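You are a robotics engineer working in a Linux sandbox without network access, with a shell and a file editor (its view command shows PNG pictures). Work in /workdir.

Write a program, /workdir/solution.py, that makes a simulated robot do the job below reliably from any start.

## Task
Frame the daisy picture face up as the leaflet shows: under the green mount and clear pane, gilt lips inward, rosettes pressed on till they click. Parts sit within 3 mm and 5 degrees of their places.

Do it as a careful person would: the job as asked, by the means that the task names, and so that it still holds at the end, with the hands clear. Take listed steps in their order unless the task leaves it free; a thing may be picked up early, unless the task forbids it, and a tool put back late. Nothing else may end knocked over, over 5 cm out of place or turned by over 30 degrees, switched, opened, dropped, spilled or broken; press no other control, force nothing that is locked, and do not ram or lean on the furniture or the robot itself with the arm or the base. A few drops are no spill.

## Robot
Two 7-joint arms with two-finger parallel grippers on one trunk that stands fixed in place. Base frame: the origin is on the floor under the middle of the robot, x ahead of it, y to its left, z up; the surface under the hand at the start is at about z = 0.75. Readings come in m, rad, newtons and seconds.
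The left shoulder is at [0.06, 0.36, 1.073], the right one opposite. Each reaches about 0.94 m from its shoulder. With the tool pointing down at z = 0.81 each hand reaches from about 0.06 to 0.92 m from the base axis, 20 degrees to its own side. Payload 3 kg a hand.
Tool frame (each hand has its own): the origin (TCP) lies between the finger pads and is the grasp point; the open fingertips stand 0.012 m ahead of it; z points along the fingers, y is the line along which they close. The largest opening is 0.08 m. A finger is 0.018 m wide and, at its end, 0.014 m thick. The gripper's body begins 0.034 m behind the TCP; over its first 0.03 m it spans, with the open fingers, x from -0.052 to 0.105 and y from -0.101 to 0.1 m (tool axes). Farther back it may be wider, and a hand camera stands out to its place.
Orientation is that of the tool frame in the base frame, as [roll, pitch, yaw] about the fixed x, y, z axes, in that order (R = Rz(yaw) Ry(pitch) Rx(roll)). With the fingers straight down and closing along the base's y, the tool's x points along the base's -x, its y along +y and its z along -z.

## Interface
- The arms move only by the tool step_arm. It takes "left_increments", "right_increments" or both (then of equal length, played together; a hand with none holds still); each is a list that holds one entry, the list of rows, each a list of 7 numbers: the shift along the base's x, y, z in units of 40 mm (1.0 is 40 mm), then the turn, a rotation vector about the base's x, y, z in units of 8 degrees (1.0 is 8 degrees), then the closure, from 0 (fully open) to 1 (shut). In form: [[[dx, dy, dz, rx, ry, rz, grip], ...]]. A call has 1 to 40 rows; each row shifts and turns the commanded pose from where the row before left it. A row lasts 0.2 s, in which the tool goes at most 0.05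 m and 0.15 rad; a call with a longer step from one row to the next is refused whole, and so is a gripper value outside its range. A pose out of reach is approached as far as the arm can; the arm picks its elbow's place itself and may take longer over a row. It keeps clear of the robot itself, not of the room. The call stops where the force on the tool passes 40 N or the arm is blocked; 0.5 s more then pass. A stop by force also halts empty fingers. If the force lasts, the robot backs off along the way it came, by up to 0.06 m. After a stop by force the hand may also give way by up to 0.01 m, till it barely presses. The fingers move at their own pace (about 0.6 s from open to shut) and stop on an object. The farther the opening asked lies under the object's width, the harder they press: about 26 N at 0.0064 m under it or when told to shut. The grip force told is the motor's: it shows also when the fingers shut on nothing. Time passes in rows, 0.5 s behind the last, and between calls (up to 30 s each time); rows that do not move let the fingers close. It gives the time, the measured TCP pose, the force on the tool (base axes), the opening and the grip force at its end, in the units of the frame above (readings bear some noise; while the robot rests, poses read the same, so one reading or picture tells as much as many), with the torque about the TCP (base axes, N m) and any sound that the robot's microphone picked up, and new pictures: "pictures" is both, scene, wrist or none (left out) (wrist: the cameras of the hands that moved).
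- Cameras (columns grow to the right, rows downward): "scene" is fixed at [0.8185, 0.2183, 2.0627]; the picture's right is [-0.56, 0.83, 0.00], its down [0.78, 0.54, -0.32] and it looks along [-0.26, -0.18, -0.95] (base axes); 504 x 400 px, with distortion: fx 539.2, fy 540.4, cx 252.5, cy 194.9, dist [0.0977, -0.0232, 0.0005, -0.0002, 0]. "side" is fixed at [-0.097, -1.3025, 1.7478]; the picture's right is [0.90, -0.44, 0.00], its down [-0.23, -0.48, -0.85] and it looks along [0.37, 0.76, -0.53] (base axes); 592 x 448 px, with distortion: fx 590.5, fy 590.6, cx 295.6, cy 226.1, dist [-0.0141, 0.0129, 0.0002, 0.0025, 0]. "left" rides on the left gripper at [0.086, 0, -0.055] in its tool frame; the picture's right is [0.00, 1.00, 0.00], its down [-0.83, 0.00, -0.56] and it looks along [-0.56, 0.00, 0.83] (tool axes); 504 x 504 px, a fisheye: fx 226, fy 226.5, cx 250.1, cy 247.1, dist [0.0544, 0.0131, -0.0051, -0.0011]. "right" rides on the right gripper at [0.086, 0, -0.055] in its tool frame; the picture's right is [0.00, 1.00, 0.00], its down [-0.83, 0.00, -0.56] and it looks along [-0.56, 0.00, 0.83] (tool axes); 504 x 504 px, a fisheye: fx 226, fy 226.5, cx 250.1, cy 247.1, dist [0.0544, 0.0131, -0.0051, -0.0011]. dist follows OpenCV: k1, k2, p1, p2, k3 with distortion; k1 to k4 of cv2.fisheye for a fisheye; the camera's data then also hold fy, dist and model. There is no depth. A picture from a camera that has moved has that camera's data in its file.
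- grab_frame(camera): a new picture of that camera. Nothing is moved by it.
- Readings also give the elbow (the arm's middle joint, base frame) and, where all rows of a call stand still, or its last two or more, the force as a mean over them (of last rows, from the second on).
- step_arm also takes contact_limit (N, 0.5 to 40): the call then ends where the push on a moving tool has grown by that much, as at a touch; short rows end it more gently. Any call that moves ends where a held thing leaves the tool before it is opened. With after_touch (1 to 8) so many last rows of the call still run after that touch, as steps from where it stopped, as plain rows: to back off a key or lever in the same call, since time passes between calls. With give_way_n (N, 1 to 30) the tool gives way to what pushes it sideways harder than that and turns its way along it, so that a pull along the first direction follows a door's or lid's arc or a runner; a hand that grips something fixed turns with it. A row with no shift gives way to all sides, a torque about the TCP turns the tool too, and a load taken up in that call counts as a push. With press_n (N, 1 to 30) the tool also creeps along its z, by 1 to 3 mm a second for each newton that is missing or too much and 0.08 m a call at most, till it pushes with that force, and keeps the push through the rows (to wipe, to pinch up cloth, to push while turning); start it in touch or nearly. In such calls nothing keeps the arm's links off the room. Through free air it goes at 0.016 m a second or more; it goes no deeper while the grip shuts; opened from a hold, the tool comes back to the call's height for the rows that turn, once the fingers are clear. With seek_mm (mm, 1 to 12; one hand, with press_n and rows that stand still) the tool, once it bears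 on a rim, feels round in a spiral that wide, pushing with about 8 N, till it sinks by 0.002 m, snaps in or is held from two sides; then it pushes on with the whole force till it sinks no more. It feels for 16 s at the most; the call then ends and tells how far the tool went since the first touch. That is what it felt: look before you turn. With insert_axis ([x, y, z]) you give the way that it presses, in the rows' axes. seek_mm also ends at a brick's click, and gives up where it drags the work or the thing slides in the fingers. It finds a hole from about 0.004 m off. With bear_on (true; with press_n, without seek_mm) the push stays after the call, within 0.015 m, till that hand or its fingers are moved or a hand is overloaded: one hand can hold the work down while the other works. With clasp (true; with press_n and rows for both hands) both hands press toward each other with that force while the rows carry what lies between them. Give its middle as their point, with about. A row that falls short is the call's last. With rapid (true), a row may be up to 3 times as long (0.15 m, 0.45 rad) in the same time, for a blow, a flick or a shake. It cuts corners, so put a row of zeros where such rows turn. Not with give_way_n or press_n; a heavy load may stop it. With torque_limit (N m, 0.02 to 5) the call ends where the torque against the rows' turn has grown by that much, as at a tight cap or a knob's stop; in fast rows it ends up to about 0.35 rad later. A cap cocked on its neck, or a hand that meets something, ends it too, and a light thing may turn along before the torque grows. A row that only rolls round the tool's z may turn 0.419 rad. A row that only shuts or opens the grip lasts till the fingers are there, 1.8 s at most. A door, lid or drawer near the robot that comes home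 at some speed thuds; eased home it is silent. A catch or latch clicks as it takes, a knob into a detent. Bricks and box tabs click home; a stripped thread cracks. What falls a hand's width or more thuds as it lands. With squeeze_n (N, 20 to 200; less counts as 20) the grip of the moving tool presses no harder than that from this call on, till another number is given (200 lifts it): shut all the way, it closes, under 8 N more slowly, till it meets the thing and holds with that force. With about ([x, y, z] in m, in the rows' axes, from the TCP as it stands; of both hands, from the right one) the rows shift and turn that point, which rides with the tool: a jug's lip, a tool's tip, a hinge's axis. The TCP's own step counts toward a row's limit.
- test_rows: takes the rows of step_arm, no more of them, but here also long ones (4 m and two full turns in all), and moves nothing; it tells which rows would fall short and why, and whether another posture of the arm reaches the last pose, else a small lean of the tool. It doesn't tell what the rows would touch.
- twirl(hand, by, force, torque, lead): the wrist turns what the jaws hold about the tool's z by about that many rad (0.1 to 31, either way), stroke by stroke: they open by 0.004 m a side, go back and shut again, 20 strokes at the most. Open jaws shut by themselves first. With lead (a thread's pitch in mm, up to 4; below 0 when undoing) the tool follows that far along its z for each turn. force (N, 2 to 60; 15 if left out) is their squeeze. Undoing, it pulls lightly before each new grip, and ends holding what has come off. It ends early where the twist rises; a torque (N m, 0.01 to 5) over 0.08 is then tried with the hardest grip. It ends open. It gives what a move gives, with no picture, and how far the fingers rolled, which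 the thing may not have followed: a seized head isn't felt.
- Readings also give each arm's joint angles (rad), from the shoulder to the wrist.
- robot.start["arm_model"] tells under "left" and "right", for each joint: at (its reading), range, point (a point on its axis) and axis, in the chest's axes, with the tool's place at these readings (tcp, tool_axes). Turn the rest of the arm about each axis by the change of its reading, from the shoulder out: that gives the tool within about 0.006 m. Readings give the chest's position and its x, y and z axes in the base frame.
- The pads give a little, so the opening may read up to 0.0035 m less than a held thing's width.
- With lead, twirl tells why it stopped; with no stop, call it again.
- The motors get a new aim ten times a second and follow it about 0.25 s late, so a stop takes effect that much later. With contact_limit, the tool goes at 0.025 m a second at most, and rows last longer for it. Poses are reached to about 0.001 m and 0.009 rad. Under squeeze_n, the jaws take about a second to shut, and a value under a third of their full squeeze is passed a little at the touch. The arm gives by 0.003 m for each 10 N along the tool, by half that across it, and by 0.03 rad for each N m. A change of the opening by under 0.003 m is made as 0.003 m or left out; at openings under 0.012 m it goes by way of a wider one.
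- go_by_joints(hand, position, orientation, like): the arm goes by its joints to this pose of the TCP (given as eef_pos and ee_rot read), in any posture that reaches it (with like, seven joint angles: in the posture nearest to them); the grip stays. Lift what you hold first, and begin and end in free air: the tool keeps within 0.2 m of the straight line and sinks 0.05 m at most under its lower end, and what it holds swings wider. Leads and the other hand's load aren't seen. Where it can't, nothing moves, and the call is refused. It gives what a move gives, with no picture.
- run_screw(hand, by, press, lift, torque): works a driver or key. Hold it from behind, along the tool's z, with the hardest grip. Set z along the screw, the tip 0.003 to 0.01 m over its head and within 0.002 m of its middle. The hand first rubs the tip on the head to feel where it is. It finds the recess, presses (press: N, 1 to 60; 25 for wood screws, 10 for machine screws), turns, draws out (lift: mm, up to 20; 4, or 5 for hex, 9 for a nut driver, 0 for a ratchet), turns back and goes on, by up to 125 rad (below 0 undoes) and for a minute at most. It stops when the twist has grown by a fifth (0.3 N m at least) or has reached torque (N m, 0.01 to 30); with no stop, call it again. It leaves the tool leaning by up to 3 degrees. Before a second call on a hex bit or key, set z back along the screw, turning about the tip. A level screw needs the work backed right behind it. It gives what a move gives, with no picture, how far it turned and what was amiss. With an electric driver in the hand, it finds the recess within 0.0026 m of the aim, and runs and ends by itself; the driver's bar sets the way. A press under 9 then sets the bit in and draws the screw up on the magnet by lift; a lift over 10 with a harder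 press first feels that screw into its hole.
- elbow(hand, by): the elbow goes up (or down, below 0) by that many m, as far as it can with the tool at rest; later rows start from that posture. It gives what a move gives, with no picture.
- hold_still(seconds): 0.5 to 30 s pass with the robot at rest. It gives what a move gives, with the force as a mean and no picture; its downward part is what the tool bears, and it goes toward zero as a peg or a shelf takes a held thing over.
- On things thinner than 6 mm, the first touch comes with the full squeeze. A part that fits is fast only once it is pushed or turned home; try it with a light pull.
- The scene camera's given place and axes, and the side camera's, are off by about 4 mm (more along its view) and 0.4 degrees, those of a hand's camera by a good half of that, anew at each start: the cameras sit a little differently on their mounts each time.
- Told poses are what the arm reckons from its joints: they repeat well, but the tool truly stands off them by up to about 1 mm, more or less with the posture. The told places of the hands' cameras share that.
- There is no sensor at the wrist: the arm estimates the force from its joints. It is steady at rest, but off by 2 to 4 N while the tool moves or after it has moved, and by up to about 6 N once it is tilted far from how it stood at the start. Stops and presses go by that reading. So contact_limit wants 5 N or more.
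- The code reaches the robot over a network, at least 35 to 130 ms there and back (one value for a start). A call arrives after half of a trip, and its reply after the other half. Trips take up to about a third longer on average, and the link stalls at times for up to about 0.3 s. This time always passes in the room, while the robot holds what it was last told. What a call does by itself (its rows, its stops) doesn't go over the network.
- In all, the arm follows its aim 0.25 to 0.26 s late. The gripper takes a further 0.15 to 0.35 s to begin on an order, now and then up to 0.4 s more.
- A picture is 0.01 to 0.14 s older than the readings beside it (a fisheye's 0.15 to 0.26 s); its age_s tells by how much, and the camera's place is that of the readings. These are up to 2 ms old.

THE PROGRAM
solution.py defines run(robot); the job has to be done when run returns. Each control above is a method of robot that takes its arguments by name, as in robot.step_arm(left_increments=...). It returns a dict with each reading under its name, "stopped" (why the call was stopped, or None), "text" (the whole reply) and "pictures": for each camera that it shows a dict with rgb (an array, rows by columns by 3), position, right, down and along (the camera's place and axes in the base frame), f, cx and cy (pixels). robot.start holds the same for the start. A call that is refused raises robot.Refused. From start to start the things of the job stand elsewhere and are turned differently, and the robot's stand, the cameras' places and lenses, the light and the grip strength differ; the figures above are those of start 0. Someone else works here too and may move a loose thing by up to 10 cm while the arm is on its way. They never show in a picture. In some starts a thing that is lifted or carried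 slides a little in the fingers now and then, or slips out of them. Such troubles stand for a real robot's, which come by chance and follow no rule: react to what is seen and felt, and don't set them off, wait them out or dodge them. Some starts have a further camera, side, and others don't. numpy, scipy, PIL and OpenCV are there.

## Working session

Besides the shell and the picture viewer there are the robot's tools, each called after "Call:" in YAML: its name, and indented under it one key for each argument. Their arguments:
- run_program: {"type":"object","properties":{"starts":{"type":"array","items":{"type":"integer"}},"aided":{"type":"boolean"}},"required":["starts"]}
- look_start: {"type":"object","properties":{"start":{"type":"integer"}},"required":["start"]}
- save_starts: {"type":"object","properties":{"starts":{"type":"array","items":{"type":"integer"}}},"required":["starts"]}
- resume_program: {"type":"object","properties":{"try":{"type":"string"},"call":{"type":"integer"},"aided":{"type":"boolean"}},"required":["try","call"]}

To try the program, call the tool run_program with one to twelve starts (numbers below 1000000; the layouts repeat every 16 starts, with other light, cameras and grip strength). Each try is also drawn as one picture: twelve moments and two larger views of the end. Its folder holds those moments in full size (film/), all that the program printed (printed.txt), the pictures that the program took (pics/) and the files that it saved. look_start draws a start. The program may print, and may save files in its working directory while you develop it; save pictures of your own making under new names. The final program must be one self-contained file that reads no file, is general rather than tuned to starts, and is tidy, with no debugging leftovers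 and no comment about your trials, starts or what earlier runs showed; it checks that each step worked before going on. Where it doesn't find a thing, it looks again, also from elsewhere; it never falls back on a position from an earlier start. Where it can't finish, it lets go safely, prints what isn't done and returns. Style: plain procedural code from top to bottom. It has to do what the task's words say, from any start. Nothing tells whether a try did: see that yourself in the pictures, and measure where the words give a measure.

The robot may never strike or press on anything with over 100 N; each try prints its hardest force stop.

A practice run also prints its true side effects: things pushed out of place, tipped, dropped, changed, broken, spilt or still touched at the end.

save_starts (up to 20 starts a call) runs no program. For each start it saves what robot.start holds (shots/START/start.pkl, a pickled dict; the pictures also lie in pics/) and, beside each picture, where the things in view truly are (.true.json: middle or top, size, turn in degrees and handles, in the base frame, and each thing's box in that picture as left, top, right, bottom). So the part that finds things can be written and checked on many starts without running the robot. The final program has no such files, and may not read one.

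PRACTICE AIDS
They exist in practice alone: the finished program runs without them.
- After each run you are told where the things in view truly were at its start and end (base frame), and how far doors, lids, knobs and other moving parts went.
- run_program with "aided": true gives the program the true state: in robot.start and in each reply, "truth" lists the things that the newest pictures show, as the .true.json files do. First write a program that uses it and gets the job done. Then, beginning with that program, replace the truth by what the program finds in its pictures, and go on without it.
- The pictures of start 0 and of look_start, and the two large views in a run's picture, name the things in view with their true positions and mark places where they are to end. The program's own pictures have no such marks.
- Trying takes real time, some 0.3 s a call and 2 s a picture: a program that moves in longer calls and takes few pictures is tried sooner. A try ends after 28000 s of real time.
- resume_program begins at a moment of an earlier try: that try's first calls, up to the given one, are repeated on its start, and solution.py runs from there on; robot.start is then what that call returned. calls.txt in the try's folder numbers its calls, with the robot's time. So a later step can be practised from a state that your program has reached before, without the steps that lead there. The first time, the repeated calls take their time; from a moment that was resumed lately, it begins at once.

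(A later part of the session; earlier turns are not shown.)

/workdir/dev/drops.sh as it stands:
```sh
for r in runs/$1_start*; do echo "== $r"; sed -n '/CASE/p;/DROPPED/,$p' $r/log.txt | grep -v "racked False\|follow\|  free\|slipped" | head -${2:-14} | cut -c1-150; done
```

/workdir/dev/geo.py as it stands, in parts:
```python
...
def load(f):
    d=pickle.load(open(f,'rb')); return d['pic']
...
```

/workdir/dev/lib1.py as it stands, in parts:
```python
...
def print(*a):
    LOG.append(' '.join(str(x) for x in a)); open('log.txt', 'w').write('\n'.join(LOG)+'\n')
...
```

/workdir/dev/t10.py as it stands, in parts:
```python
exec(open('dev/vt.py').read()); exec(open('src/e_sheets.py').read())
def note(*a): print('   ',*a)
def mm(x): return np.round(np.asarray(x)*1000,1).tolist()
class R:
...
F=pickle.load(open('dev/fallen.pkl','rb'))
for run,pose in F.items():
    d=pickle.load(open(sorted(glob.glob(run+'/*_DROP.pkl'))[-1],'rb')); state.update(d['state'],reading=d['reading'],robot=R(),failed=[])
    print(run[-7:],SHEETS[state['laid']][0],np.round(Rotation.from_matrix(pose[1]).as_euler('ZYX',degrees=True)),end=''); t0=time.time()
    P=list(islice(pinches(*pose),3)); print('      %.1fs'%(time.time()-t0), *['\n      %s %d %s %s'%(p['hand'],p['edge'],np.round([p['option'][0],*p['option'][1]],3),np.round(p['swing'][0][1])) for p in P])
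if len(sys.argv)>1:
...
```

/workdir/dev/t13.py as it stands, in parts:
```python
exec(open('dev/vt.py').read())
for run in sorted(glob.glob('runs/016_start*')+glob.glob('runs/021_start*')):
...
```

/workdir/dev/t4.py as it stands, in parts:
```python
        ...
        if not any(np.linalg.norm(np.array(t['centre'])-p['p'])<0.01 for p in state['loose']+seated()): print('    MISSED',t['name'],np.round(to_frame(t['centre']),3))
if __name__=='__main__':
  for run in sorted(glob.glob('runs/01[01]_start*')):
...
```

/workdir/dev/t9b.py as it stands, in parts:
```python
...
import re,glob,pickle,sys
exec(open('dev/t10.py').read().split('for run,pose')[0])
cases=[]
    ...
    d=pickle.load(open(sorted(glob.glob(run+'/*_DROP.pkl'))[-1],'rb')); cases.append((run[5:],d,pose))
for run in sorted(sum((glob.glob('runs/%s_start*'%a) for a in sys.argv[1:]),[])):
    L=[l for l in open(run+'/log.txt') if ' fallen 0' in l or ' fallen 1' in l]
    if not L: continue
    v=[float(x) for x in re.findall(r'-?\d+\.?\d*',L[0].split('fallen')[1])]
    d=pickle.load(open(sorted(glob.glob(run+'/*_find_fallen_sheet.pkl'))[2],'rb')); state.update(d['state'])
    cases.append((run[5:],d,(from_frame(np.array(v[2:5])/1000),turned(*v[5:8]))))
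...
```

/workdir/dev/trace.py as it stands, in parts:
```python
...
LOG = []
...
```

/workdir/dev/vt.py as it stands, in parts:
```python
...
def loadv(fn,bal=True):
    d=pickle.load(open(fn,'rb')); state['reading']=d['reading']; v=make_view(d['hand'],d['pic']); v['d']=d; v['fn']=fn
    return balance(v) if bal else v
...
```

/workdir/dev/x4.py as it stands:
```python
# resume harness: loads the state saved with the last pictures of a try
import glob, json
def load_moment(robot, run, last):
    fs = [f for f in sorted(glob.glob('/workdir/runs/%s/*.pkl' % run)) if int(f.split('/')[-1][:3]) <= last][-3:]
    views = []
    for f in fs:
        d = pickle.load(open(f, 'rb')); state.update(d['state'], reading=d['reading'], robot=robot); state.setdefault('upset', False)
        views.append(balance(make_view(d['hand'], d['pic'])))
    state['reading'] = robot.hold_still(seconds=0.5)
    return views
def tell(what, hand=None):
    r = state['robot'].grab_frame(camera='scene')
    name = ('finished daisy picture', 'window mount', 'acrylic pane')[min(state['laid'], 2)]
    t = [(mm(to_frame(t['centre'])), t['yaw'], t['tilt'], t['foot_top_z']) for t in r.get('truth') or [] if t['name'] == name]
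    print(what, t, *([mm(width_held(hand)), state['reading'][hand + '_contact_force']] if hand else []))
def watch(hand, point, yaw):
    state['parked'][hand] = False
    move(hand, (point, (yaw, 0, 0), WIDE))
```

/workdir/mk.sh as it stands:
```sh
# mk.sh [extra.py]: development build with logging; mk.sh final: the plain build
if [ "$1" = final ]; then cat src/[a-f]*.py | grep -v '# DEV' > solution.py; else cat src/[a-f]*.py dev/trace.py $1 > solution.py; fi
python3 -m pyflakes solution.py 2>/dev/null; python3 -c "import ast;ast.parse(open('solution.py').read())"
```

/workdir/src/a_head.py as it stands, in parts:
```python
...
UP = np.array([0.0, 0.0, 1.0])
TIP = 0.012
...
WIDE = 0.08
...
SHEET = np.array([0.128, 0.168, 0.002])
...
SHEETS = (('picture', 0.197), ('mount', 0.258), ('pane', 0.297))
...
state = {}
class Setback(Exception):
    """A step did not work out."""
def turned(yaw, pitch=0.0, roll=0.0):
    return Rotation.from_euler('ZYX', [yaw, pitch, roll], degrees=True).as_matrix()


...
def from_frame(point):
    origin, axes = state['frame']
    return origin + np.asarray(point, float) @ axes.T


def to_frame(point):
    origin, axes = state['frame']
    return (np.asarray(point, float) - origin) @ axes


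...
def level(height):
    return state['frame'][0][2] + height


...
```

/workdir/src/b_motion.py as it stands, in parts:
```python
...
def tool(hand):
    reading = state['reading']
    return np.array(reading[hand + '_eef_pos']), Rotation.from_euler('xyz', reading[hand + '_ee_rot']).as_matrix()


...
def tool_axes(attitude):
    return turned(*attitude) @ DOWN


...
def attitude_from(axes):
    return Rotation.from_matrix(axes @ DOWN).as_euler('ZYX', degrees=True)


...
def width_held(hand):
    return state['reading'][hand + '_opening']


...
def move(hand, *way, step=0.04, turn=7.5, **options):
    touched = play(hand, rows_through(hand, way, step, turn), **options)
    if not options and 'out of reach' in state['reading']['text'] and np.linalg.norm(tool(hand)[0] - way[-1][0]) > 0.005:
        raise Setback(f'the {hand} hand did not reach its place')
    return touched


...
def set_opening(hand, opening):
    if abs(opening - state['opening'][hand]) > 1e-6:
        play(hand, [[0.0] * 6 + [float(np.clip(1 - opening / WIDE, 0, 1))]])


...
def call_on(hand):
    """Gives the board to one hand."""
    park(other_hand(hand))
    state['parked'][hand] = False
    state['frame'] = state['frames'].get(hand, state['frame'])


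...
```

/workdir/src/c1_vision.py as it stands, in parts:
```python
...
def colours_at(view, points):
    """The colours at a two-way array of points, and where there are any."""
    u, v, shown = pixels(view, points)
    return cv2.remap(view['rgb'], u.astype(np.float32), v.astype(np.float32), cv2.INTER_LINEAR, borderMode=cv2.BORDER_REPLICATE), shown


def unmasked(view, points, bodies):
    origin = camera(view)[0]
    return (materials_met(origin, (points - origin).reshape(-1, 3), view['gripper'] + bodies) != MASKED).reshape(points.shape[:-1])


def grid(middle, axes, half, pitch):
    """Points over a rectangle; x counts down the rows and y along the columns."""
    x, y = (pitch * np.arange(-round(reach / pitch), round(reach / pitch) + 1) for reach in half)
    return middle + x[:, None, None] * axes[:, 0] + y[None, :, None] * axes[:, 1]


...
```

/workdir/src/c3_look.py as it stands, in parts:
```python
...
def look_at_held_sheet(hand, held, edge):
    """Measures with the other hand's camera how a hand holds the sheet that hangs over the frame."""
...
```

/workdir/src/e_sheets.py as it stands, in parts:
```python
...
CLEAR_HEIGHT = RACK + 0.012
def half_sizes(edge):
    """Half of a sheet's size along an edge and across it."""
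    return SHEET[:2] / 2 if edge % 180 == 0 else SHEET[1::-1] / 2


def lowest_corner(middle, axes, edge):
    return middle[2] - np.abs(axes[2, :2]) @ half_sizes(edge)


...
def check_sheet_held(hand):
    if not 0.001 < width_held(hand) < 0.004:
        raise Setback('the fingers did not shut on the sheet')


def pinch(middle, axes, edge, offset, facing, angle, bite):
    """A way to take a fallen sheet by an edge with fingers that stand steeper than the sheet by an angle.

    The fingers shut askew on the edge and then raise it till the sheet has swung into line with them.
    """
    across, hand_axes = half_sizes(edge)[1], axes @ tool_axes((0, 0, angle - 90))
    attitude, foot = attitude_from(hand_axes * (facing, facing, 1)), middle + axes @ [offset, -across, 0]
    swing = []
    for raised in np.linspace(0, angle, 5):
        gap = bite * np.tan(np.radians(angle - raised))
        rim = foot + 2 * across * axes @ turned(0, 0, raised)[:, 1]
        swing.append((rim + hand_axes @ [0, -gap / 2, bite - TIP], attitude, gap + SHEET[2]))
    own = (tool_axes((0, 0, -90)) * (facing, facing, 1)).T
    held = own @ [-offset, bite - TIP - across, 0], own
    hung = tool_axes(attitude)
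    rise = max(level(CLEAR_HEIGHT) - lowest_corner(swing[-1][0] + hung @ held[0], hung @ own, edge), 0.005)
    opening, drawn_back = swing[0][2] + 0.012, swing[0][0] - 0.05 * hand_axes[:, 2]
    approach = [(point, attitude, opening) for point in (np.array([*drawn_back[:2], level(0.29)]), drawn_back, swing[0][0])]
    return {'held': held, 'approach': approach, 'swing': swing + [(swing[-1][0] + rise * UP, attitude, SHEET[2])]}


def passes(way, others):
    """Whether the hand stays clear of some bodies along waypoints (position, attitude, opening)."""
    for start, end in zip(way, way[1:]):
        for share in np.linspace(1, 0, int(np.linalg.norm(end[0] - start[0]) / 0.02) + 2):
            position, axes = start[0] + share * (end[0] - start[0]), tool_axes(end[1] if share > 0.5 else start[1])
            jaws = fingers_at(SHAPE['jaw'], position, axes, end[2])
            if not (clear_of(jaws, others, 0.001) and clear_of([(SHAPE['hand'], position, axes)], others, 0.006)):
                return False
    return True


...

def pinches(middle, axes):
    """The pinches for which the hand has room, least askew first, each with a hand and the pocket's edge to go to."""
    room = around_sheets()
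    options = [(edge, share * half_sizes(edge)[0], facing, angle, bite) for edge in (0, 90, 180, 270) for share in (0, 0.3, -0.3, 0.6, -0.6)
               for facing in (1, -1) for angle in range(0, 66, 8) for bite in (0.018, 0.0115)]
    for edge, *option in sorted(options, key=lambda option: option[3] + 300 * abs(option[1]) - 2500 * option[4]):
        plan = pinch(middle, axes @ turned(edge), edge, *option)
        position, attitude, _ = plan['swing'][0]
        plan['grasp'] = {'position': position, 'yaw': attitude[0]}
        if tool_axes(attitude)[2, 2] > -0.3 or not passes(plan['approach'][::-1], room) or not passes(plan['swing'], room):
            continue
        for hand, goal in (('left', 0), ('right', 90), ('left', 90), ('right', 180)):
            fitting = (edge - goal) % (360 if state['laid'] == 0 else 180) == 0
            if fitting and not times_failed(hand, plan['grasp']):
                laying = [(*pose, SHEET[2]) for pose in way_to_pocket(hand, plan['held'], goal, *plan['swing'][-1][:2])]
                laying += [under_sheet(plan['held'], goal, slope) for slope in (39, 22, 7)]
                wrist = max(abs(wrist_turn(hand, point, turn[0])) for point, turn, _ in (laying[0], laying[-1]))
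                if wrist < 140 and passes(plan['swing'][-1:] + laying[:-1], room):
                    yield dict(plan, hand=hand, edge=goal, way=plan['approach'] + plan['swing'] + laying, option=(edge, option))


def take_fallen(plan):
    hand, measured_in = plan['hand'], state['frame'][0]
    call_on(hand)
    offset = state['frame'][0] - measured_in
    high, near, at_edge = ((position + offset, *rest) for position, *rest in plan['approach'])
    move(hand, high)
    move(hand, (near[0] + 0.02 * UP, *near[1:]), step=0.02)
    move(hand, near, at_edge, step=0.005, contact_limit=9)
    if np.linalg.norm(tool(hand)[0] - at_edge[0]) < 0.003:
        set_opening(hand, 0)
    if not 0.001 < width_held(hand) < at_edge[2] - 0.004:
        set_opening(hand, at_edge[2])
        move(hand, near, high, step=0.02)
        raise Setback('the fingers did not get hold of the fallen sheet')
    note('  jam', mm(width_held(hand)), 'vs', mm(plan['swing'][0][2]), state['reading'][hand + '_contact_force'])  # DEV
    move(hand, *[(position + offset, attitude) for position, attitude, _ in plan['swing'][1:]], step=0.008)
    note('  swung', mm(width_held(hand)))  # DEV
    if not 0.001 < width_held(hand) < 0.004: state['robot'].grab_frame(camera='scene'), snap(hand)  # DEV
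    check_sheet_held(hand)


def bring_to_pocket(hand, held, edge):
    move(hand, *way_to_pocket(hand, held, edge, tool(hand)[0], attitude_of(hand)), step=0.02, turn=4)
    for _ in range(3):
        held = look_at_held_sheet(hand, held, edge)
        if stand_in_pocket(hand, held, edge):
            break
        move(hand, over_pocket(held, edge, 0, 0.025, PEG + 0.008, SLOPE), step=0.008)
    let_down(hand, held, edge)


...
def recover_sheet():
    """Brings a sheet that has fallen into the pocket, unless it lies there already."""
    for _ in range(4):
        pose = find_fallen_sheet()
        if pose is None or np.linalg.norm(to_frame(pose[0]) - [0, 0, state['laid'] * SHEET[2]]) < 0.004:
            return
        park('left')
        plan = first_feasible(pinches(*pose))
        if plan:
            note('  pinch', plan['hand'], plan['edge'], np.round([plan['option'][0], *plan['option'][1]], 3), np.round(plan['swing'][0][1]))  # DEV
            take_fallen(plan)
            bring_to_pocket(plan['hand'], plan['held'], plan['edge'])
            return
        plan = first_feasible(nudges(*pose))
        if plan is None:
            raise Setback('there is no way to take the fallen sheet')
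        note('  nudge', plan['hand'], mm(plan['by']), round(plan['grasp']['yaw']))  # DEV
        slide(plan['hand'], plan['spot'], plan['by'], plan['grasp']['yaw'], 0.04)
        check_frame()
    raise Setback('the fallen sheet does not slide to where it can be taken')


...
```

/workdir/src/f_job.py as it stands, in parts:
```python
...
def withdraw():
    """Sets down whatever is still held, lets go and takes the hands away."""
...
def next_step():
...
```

View /workdir/pics/m21.png

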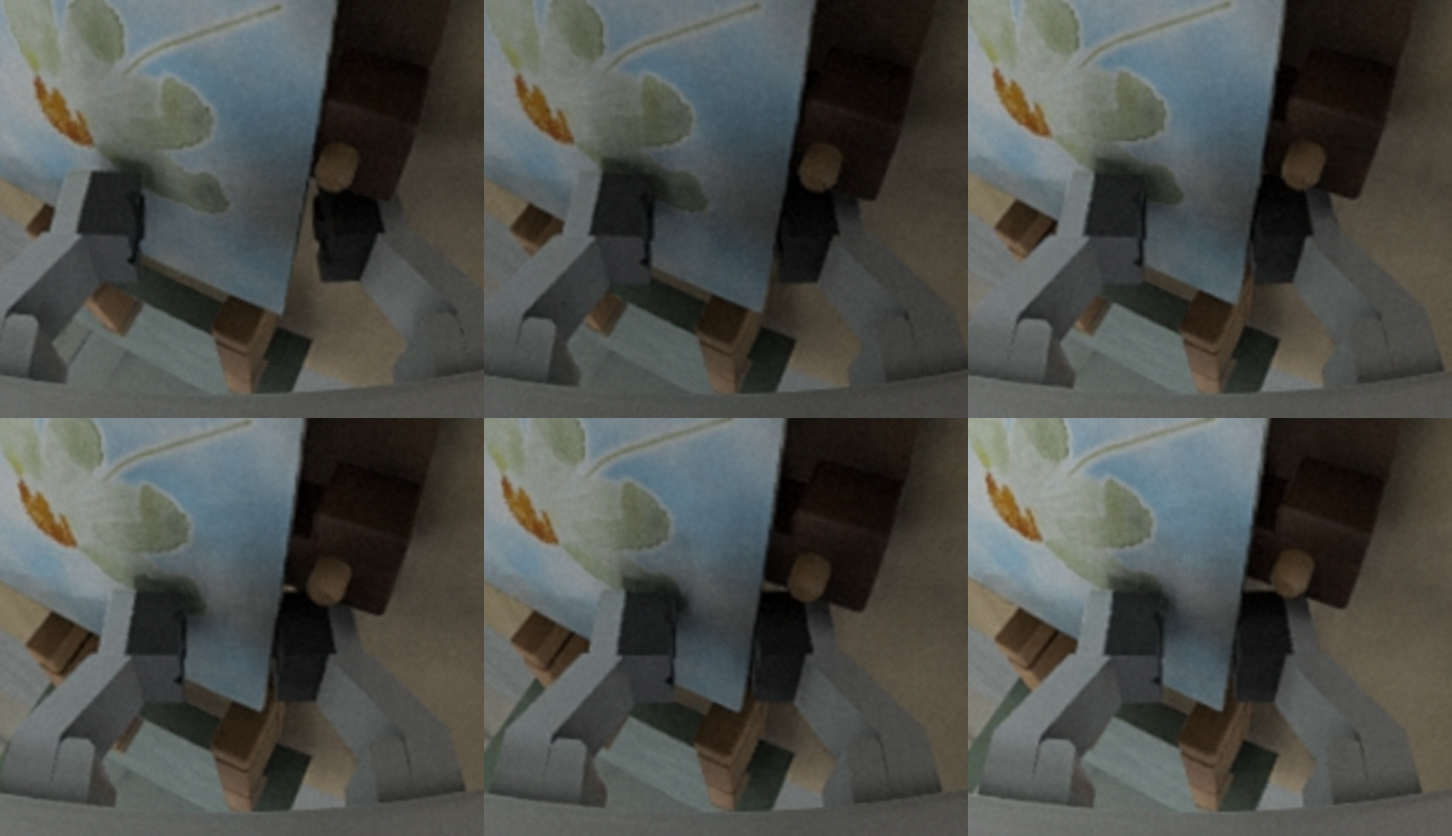

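```bash
cd /workdir && cp -r src old/src_021 && python3 - <<'EOF'
s=open('src/e_sheets.py').read()
a=s.index('def pinch('); b=s.index('def passes')
s=s[:a]+'''def scoop(middle, axes, edge, offset, facing, angle, bite):
    """A way to take a fallen sheet by an edge with fingers that stand steeper than the sheet by an angle.

    The lower finger raises the edge till the sheet has swung into line with the fingers, which then shut.
    """
    across, hand_axes = half_sizes(edge)[1], axes @ tool_axes((0, 0, angle - 90))
    attitude, foot = attitude_from(hand_axes * (facing, facing, 1)), middle + axes @ [offset, -across, 0]

    def bearing(raised, opening, short=0.0):
        rim = foot + (2 * across - 0.002) * axes @ turned(0, 0, raised)[:, 1]
        return rim + hand_axes @ [0, short - opening / 2, bite - TIP], attitude, opening

    swing = [bearing(share * angle, min(WIDE, 0.012 + 0.002 * (1 - share) * angle)) for share in np.linspace(0, 1, 7)]
    own = (tool_axes((0, 0, -90)) * (facing, facing, 1)).T
    held = own @ [-offset, bite - TIP - across, 0], own
    hung, shut = tool_axes(attitude), bearing(angle, SHEET[2])
    rise = max(level(CLEAR_HEIGHT) - lowest_corner(shut[0] + hung @ held[0], hung @ own, edge), 0.005)
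    beside, _, opening = bearing(0, swing[0][2], 0.006)
    drawn_back = beside - 0.05 * hand_axes[:, 2]
    approach = [(point, attitude, opening) for point in (np.array([*drawn_back[:2], level(0.29)]), drawn_back, beside)]
    return {'held': held, 'approach': approach, 'swing': swing + [(shut[0] + rise * UP, attitude, SHEET[2])]}


'''+s[b:]
a=s.index('def take_fallen'); b=s.index('def bring_to_pocket')
s=s[:a]+'''def take_fallen(plan):
    hand, measured_in = plan['hand'], state['frame'][0]
    call_on(hand)
    offset = state['frame'][0] - measured_in
    high, near, beside, *swing, lifted = ((position + offset, *rest) for position, *rest in plan['approach'] + plan['swing'])
    move(hand, high)
    move(hand, (near[0] + 0.02 * UP, *near[1:]), step=0.02)
    move(hand, near, beside, step=0.005, contact_limit=9)
    if np.linalg.norm(tool(hand)[0] - beside[0]) > 0.003:
        move(hand, near, high, step=0.02)
        raise Setback('the fingers met something beside the fallen sheet')
    move(hand, swing[0], step=0.002)
    move(hand, *swing[1:], step=0.005)
    if 'tell' in globals(): tell('swung', hand)  # DEV
    set_opening(hand, 0)
    note('  swung', mm(width_held(hand)))  # DEV
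    check_sheet_held(hand)
    move(hand, lifted[:2], step=0.008)


'''+s[b:]
s=s.replace('plan = pinch(middle','plan = scoop(middle').replace('pinches(','scoops(').replace('The pinches for','The scoops for')
s=s.replace("note('  pinch', plan['hand'], plan['edge'], np.round([plan['option'][0], *plan['option'][1]], 3), np.round(plan['swing'][0][1]))","note('  scoop', plan['hand'], plan['edge'], plan['option'], np.round(plan['swing'][0][1]))")
s=s.replace("option=(edge, option))","option=[edge, *np.round(option, 3).tolist()])")
open('src/e_sheets.py','w').write(s)
EOF
cat > dev/t16.py <<'EOF'
# offline plans for all fallen poses in the logs
import re
exec(open('dev/t10.py').read().split('for run,pose')[0])
cases=[]
for run in sorted(sum((glob.glob('runs/%s_start*'%a) for a in sys.argv[1:]),[])):
    L=[l for l in open(run+'/log.txt') if ' fallen 0' in l or ' fallen 1' in l]
    fs=sorted(glob.glob(run+'/*_find_fallen_sheet.pkl')); seen=[]
    for i,l in enumerate(L):
        v=[float(x) for x in re.findall(r'-?\d+\.?\d*',l.split('fallen')[1])]
        if np.hypot(v[2],v[3])<2.5 or any(np.abs(np.subtract(v,w))[2:].max()<2 for w in seen): continue
        seen.append(v)
        d=pickle.load(open(fs[2],'rb')); state.update(d['state'])
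        cases.append((run[5:]+'.%d'%i,d,(from_frame(np.array(v[2:5])/1000),turned(*v[5:8]))))
if __name__=='__main__':
  for name,d,pose in cases:
    state.update(d['state'],reading=d['reading'],robot=R(),failed=[]); t0=time.time()
    P=list(islice(scoops(*pose),1))
    print(name,SHEETS[state['laid']][0],np.round(to_frame(pose[0])*1e3),np.round(Rotation.from_matrix(pose[1]).as_euler('ZYX',degrees=True)),'%.1fs'%(time.time()-t0),*['%s %d %s %s'%(p['hand'],p['edge'],p['option'],np.round(p['swing'][0][1])) for p in P])
EOF
python3 dev/t16.py 019 020 021
```

```text
019_start15.0 picture [  5. 185.  38.] [-5. -0. 31.] 0.8s right 90 [90, 0.025, 1.0, 40.0, 0.012] [ 85. -31. -50.]
019_start15.1 picture [ -9. 142.  24.] [-21.  11.   8.] 0.3s right 90 [90, 0.0, 1.0, 32.0, 0.018] [ 68.  -8. -47.]
019_start16.0 pane [  8. 391.   6.] [ -6.  -0. -16.] 0.8s left 0 [180, 0.0, 1.0, 56.0, 0.018] [174.   0. -18.]
019_start19.0 mount [-11. 260.  97.] [-0. -0. 56.] 1.7s right 90 [90, 0.0, 1.0, 40.0, 0.018] [ 90. -56. -50.]
019_start20.0 pane [-33. 185.  29.] [ 1.  1. 18.] 0.6s left 0 [0, 0.019, 1.0, 32.0, 0.018] [  1.   1. -41.]
019_start27.0 mount [-30. 194.  20.] [  4. -10.  10.] 2.4s right 90 [90, 0.05, 1.0, 64.0, 0.012] [ 96. -10. -36.]
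019_start27.1 mount [-98. 174.  14.] [  4. -17.   0.] 3.7s
019_start27.2 mount [-17.  47.  13.] [68. -6.  2.] 1.5s right 180 [0, 0.0, 1.0, 56.0, 0.012] [ 68.  -5. -32.]
019_start28.0 picture [ 15. 114.  18.] [-13.  -5.   8.] 1.3s
019_start28.1 picture [16. 91. 16.] [-19.  -7.   2.] 2.0s
019_start28.2 picture [ 3. 49. 14.] [-19.  -7.   2.] 1.4s left 0 [0, 0.038, 1.0, 64.0, 0.018] [-19.  -7. -24.]
019_start28.3 picture [23. 42. 14.] [-18.  -0.   8.] 0.7s left 0 [0, 0.019, 1.0, 56.0, 0.018] [-18.  -0. -26.]
020_start0.0 picture [-1. 65. 13.] [ 0. -0.  8.] 1.5s right 90 [90, 0.05, 1.0, 56.0, 0.012] [ 90.  -8. -34.]
020_start0.1 picture [16. 72. 14.] [ 5. -8.  3.] 1.9s
020_start0.2 picture [64. 32. 16.] [ 5. -7.  5.] 0.7s left 0 [0, 0.038, 1.0, 56.0, 0.018] [  5.  -7. -29.]
020_start0.3 picture [60.  6. 14.] [-5. -4.  5.] 1.5s
020_start1.0 pane [-0. 15. 17.] [ 1. -2. -8.] 0.4s left 0 [180, 0.0, 1.0, 40.0, 0.018] [-179.    2.  -42.]
020_start1.1 pane [-1. 26. 29.] [ 1. -4. -5.] 0.4s left 0 [180, 0.0, 1.0, 40.0, 0.018] [-179.    4.  -45.]
020_start1.2 pane [ 0. 15. 10.] [ 0. -0.  4.] 1.7s
020_start12.0 mount [-10. 259.  98.] [-0.  0. 56.] 1.2s right 90 [90, 0.0, 1.0, 32.0, 0.018] [ 90. -56. -58.]
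020_start13.0 picture [  5. 186.  39.] [-8. -0. 32.] 1.8s
020_start13.1 picture [ -7. 191.  40.] [-11.  -0.  32.] 1.4s right 90 [90, 0.0, 1.0, 56.0, 0.012] [ 79. -32. -34.]
020_start13.2 picture [-10. 195.  40.] [-16.  -0.  33.] 1.5s right 90 [90, 0.0, 1.0, 56.0, 0.012] [ 75. -33. -34.]
020_start13.8 picture [-29. 182.  41.] [-14.  -0.  33.] 0.5s right 90 [90, 0.025, 1.0, 40.0, 0.018] [ 76. -33. -50.]
020_start14.0 pane [ 1. 13. 20.] [-0. -0.  2.] 2.0s left 0 [0, 0.0, 1.0, 64.0, 0.012] [ -0.  -0. -24.]
020_start14.1 pane [27. 17. 16.] [ 6. -2.  5.] 1.6s left 0 [0, 0.0, 1.0, 64.0, 0.012] [  6.  -2. -21.]
020_start15.0 mount [21. 54. 12.] [-7. -4.  3.] 1.5s
020_start15.1 mount [41. 67.  3.] [-9.  0. -1.] 1.1s
020_start2.0 picture [ 8. 25. 12.] [-4. -7.  2.] 2.1s
020_start2.1 picture [47. 21. 14.] [-4. -4.  6.] 1.1s left 0 [0, 0.038, 1.0, 64.0, 0.018] [ -4.  -4. -21.]
020_start2.2 picture [22.  5. 12.] [ 0. -3.  5.] 1.7s
020_start3.0 mount [ -6. 170. 100.] [  1.  -0. -68.] 0.1s left 0 [180, 0.0, 1.0, 0.0, 0.018] [-179.    0.  -22.]
021_start109.0 mount [ 0.  3. 13.] [-0.  0.  4.] 1.9s
021_start109.1 mount [-10.   7.  12.] [-6.  5. -1.] 1.9s
021_start109.2 mount [-16.   9.  12.] [-9.  6. -1.] 2.0s right 90 [90, -0.05, 1.0, 64.0, 0.012] [ 81.   1. -20.]
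021_start118.0 mount [-35. 203.  21.] [  4. -11.   9.] 2.6s
021_start118.2 mount [-45. 199.  13.] [ 0.  0. 13.] 0.9s right 90 [90, 0.05, 1.0, 56.0, 0.018] [ 90. -13. -34.]
021_start118.3 mount [-3. -1. 11.] [-3.  4.  0.] 1.9s
021_start118.4 mount [-24.  -1.  12.] [-2.  6. -1.] 1.6s right 90 [90, 0.0, 1.0, 56.0, 0.012] [ 88.   1. -28.]
```

```bash
cd /workdir && cat > dev/at.py <<'EOF'
# at.py run group: prepares a resume after the group-th triple of fallen-sheet pictures
import sys,glob,pickle
run,g=sys.argv[1],int(sys.argv[2]); pat=sys.argv[3] if len(sys.argv)>3 else 'find_fallen_sheet'
f=sorted(glob.glob('runs/%s/*_%s.pkl'%(run,pat)))[3*g+2 if len(sys.argv)<=3 else g]; t=pickle.load(open(f,'rb'))['reading']['clock']
calls=[l.split() for l in open('runs/%s/calls.txt'%run) if 'grab_frame' in l]
c=min((c for c in calls if float(c[1])>=t-0.06),key=lambda c:float(c[1]))
open('dev/moment','w').write('%s %d'%(run,int(f.split('/')[-1][:3]))); print(run,'call',c[0],f)
EOF
cat > dev/x6.py <<'EOF'
def run(robot):
    name, last = open('/workdir/dev/moment').read().split()
    load_moment(robot, name, int(last)); tell('start'); layer = state['laid']; state['failed'] = []
    for _ in range(3):
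        try:
            if state['upset']: next_step()
            next_step()
        except (Setback, robot.Refused) as setback:
            print('Setback:', setback); state['upset'] = True; withdraw(); tell('after')
        if state['laid'] > layer: print('RECOVERED'); break
    withdraw()
    print('\n'.join(l[:140] for l in LOG if not any(k in l for k in ('  free', 'follow', 'racked False'))))
EOF
sh mk.sh "dev/x4.py dev/x6.py"; python3 dev/at.py 020_start0 0
```

```text
020_start0 call 70 runs/020_start0/014_find_fallen_sheet.pkl
```

Call:
resume_program:
  try: "020_start0"
  call: 70
  aided: true

```text
start 0: the program ran to its end; ended at 251 s after 59 calls; force stops 0; side effects: none; picture: runs/023_start0/film.png
truly, at the start (base frame, m): frame back middle [0.625, -0.03, 0.775], turned -90.0 degrees; finished daisy picture middle [0.615, 0.169, 0.851], turned 90.0 degrees; window mount middle [0.615, 0.224, 0.851], turned -90.0 degrees; acrylic pane middle [0.615, 0.269, 0.851], turned 90.0 degrees; long frame rail middle [0.68, -0.265, 0.769], turned -90.0 degrees; long frame rail middle [0.518, -0.358, 0.769], turned 176.0 degrees; short frame rail middle [0.563, -0.221, 0.769], turned -100.0 degrees; short frame rail middle [0.515, -0.265, 0.769], turned -90.0 degrees; corner rosette middle [0.446, 0.095, 0.763], turned -108.0 degrees; corner rosette middle [0.447, -0.065, 0.764], turned 141.0 degrees; corner rosette middle [0.634, -0.236, 0.768], turned 4.0 degrees; corner rosette middle [0.467, -0.182, 0.768], turned 103.0 degrees; framing drawing board middle [0.715, -0.03, 0.773], turned -90.0 degrees; leaflet middle [0.872, -0.03, 0.895], turned -90.0 degrees
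truly, at the end (base frame, m): frame back middle [0.621, -0.03, 0.775], turned -90.0 degrees; finished daisy picture middle [0.622, -0.031, 0.769], turned -90.0 degrees; window mount middle [0.612, 0.224, 0.851], turned -90.0 degrees; acrylic pane middle [0.612, 0.268, 0.851], turned 90.0 degrees; long frame rail middle [0.678, -0.265, 0.769], turned -90.0 degrees; long frame rail middle [0.516, -0.359, 0.769], turned 176.0 degrees; short frame rail middle [0.561, -0.222, 0.769], turned -100.0 degrees; short frame rail middle [0.513, -0.266, 0.769], turned -90.0 degrees; corner rosette middle [0.443, 0.094, 0.763], turned -108.0 degrees; corner rosette middle [0.445, -0.066, 0.764], turned 142.0 degrees; corner rosette middle [0.632, -0.236, 0.768], turned 4.0 degrees; corner rosette middle [0.465, -0.183, 0.768], turned 103.0 degrees
start [([-0.9, 66.6, 12.4], -90.0, 8, [0.768, 0.793])]
swung [([28.6, 57.0, 64.0], -92.0, 56, [0.768, 0.896])] 12.2 [-0.5, 1.2, -1.1]
RECOVERED
 144.9   fallen 1.00 1.00 [-0.5, 65.3, 13.1] [ 0.4 -0.4  7.8]
 154.9   scoop right 90 [90, 0.05, 1.0, 56.0, 0.012] [ 90.  -8. -34.]
 176.3   swung 1.1
 187.0   sheet in hand 0.98 [-3.4, -0.7, 0.1] [ 0.1  0.  -2. ] [-0.3, 1.0, 0.6]
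 232.7   felt -0.1
 240.5   felt -0.2
```

```bash
cd /workdir && cat runs/023_start0/log.txt | cut -c1-150; python3 - <<'EOF'
import pickle,glob
import numpy as np
w=[];
for f in glob.glob('/workdir/runs/021_start*/*look_at_held_sheet.pkl'):
    w.append(pickle.load(open(f,'rb'))['reading']['left_opening'])
print(np.round(np.sort(w)*1e3,1))
EOF
grep -h "opening" -r runs/00[2-7]_start0/printed.txt | head -5
```

```text
 133.5 racked False
 144.9   fallen 1.00 1.00 [-0.5, 65.3, 13.1] [ 0.4 -0.4  7.8]
 154.9   scoop right 90 [90, 0.05, 1.0, 56.0, 0.012] [ 90.  -8. -34.]
 168.3    free take_fallen [-0.9, 0.1, 0.3] [-1.1, 1.2, -0.4]
 176.3   swung 1.1
 187.0   sheet in hand 0.98 [-3.4, -0.7, 0.1] [ 0.1  0.  -2. ] [-0.3, 1.0, 0.6]
 195.2    free stand_in_pocket [0.0, 1.0, 0.2] [-1.4, 1.7, -1.2]
 232.7   felt -0.1
 240.5   felt -0.2
 244.8   follow [-3.5, -0.5, -0.1] 0.16 140
[ 1.1  1.2  1.2  1.4  1.9  1.9  1.9  1.9  1.9  1.9  2.   2.   2.   2.
  2.   2.   2.   2.   2.   2.   2.   2.   2.   2.   2.   2.   2.   2.
  2.   2.   2.   2.   2.1  2.1  2.1  2.1  2.1 80. ]
left_opening: 0.0802
right_opening: 0.0802
```

```bash
cd /workdir && cat > dev/t17.py <<'EOF'
exec(open('dev/vt.py').read())
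fs=sorted(glob.glob('runs/021_start115/*_find_frame.pkl'))
d=pickle.load(open(sorted(glob.glob('runs/021_start115/*_find_racked_sheet.pkl'))[0],'rb')); state.update(d['state'])
ims=[]
for z in (0.0,0.007,0.014):
    acc=[]
    for f in fs[5:8]:
        v=loadv(f); P=grid(from_frame([0,0,z]),state['frame'][1],(0.09,0.11),0.0004)
        c,sh=colours_at(v,P); m=sh&unmasked(v,P,[]); acc.append(np.where(m[...,None],c,np.nan))
    im=np.nan_to_num(np.nanmean(acc,0)); im=np.ascontiguousarray((np.clip(im*1.3,0,1)**0.7*255).astype(np.uint8)[...,::-1])
    for x in range(-80,81,20): cv2.putText(im,str(x),(0,int(225+x*2.5)+4),0,0.35,(0,0,255)); cv2.line(im,(22,int(225+x*2.5)),(30,int(225+x*2.5)),(0,0,255))
    for y in range(-100,101,20): cv2.putText(im,str(y),(int(275+y*2.5)-10,10),0,0.35,(0,0,255)); cv2.line(im,(int(275+y*2.5),12),(int(275+y*2.5),20),(0,0,255))
    ims.append(im)
cv2.imwrite('pics/t17.png',np.hstack(ims))
EOF
python3 dev/t17.py 2>&1 | grep -v Warn
```

```text
(no output)
```

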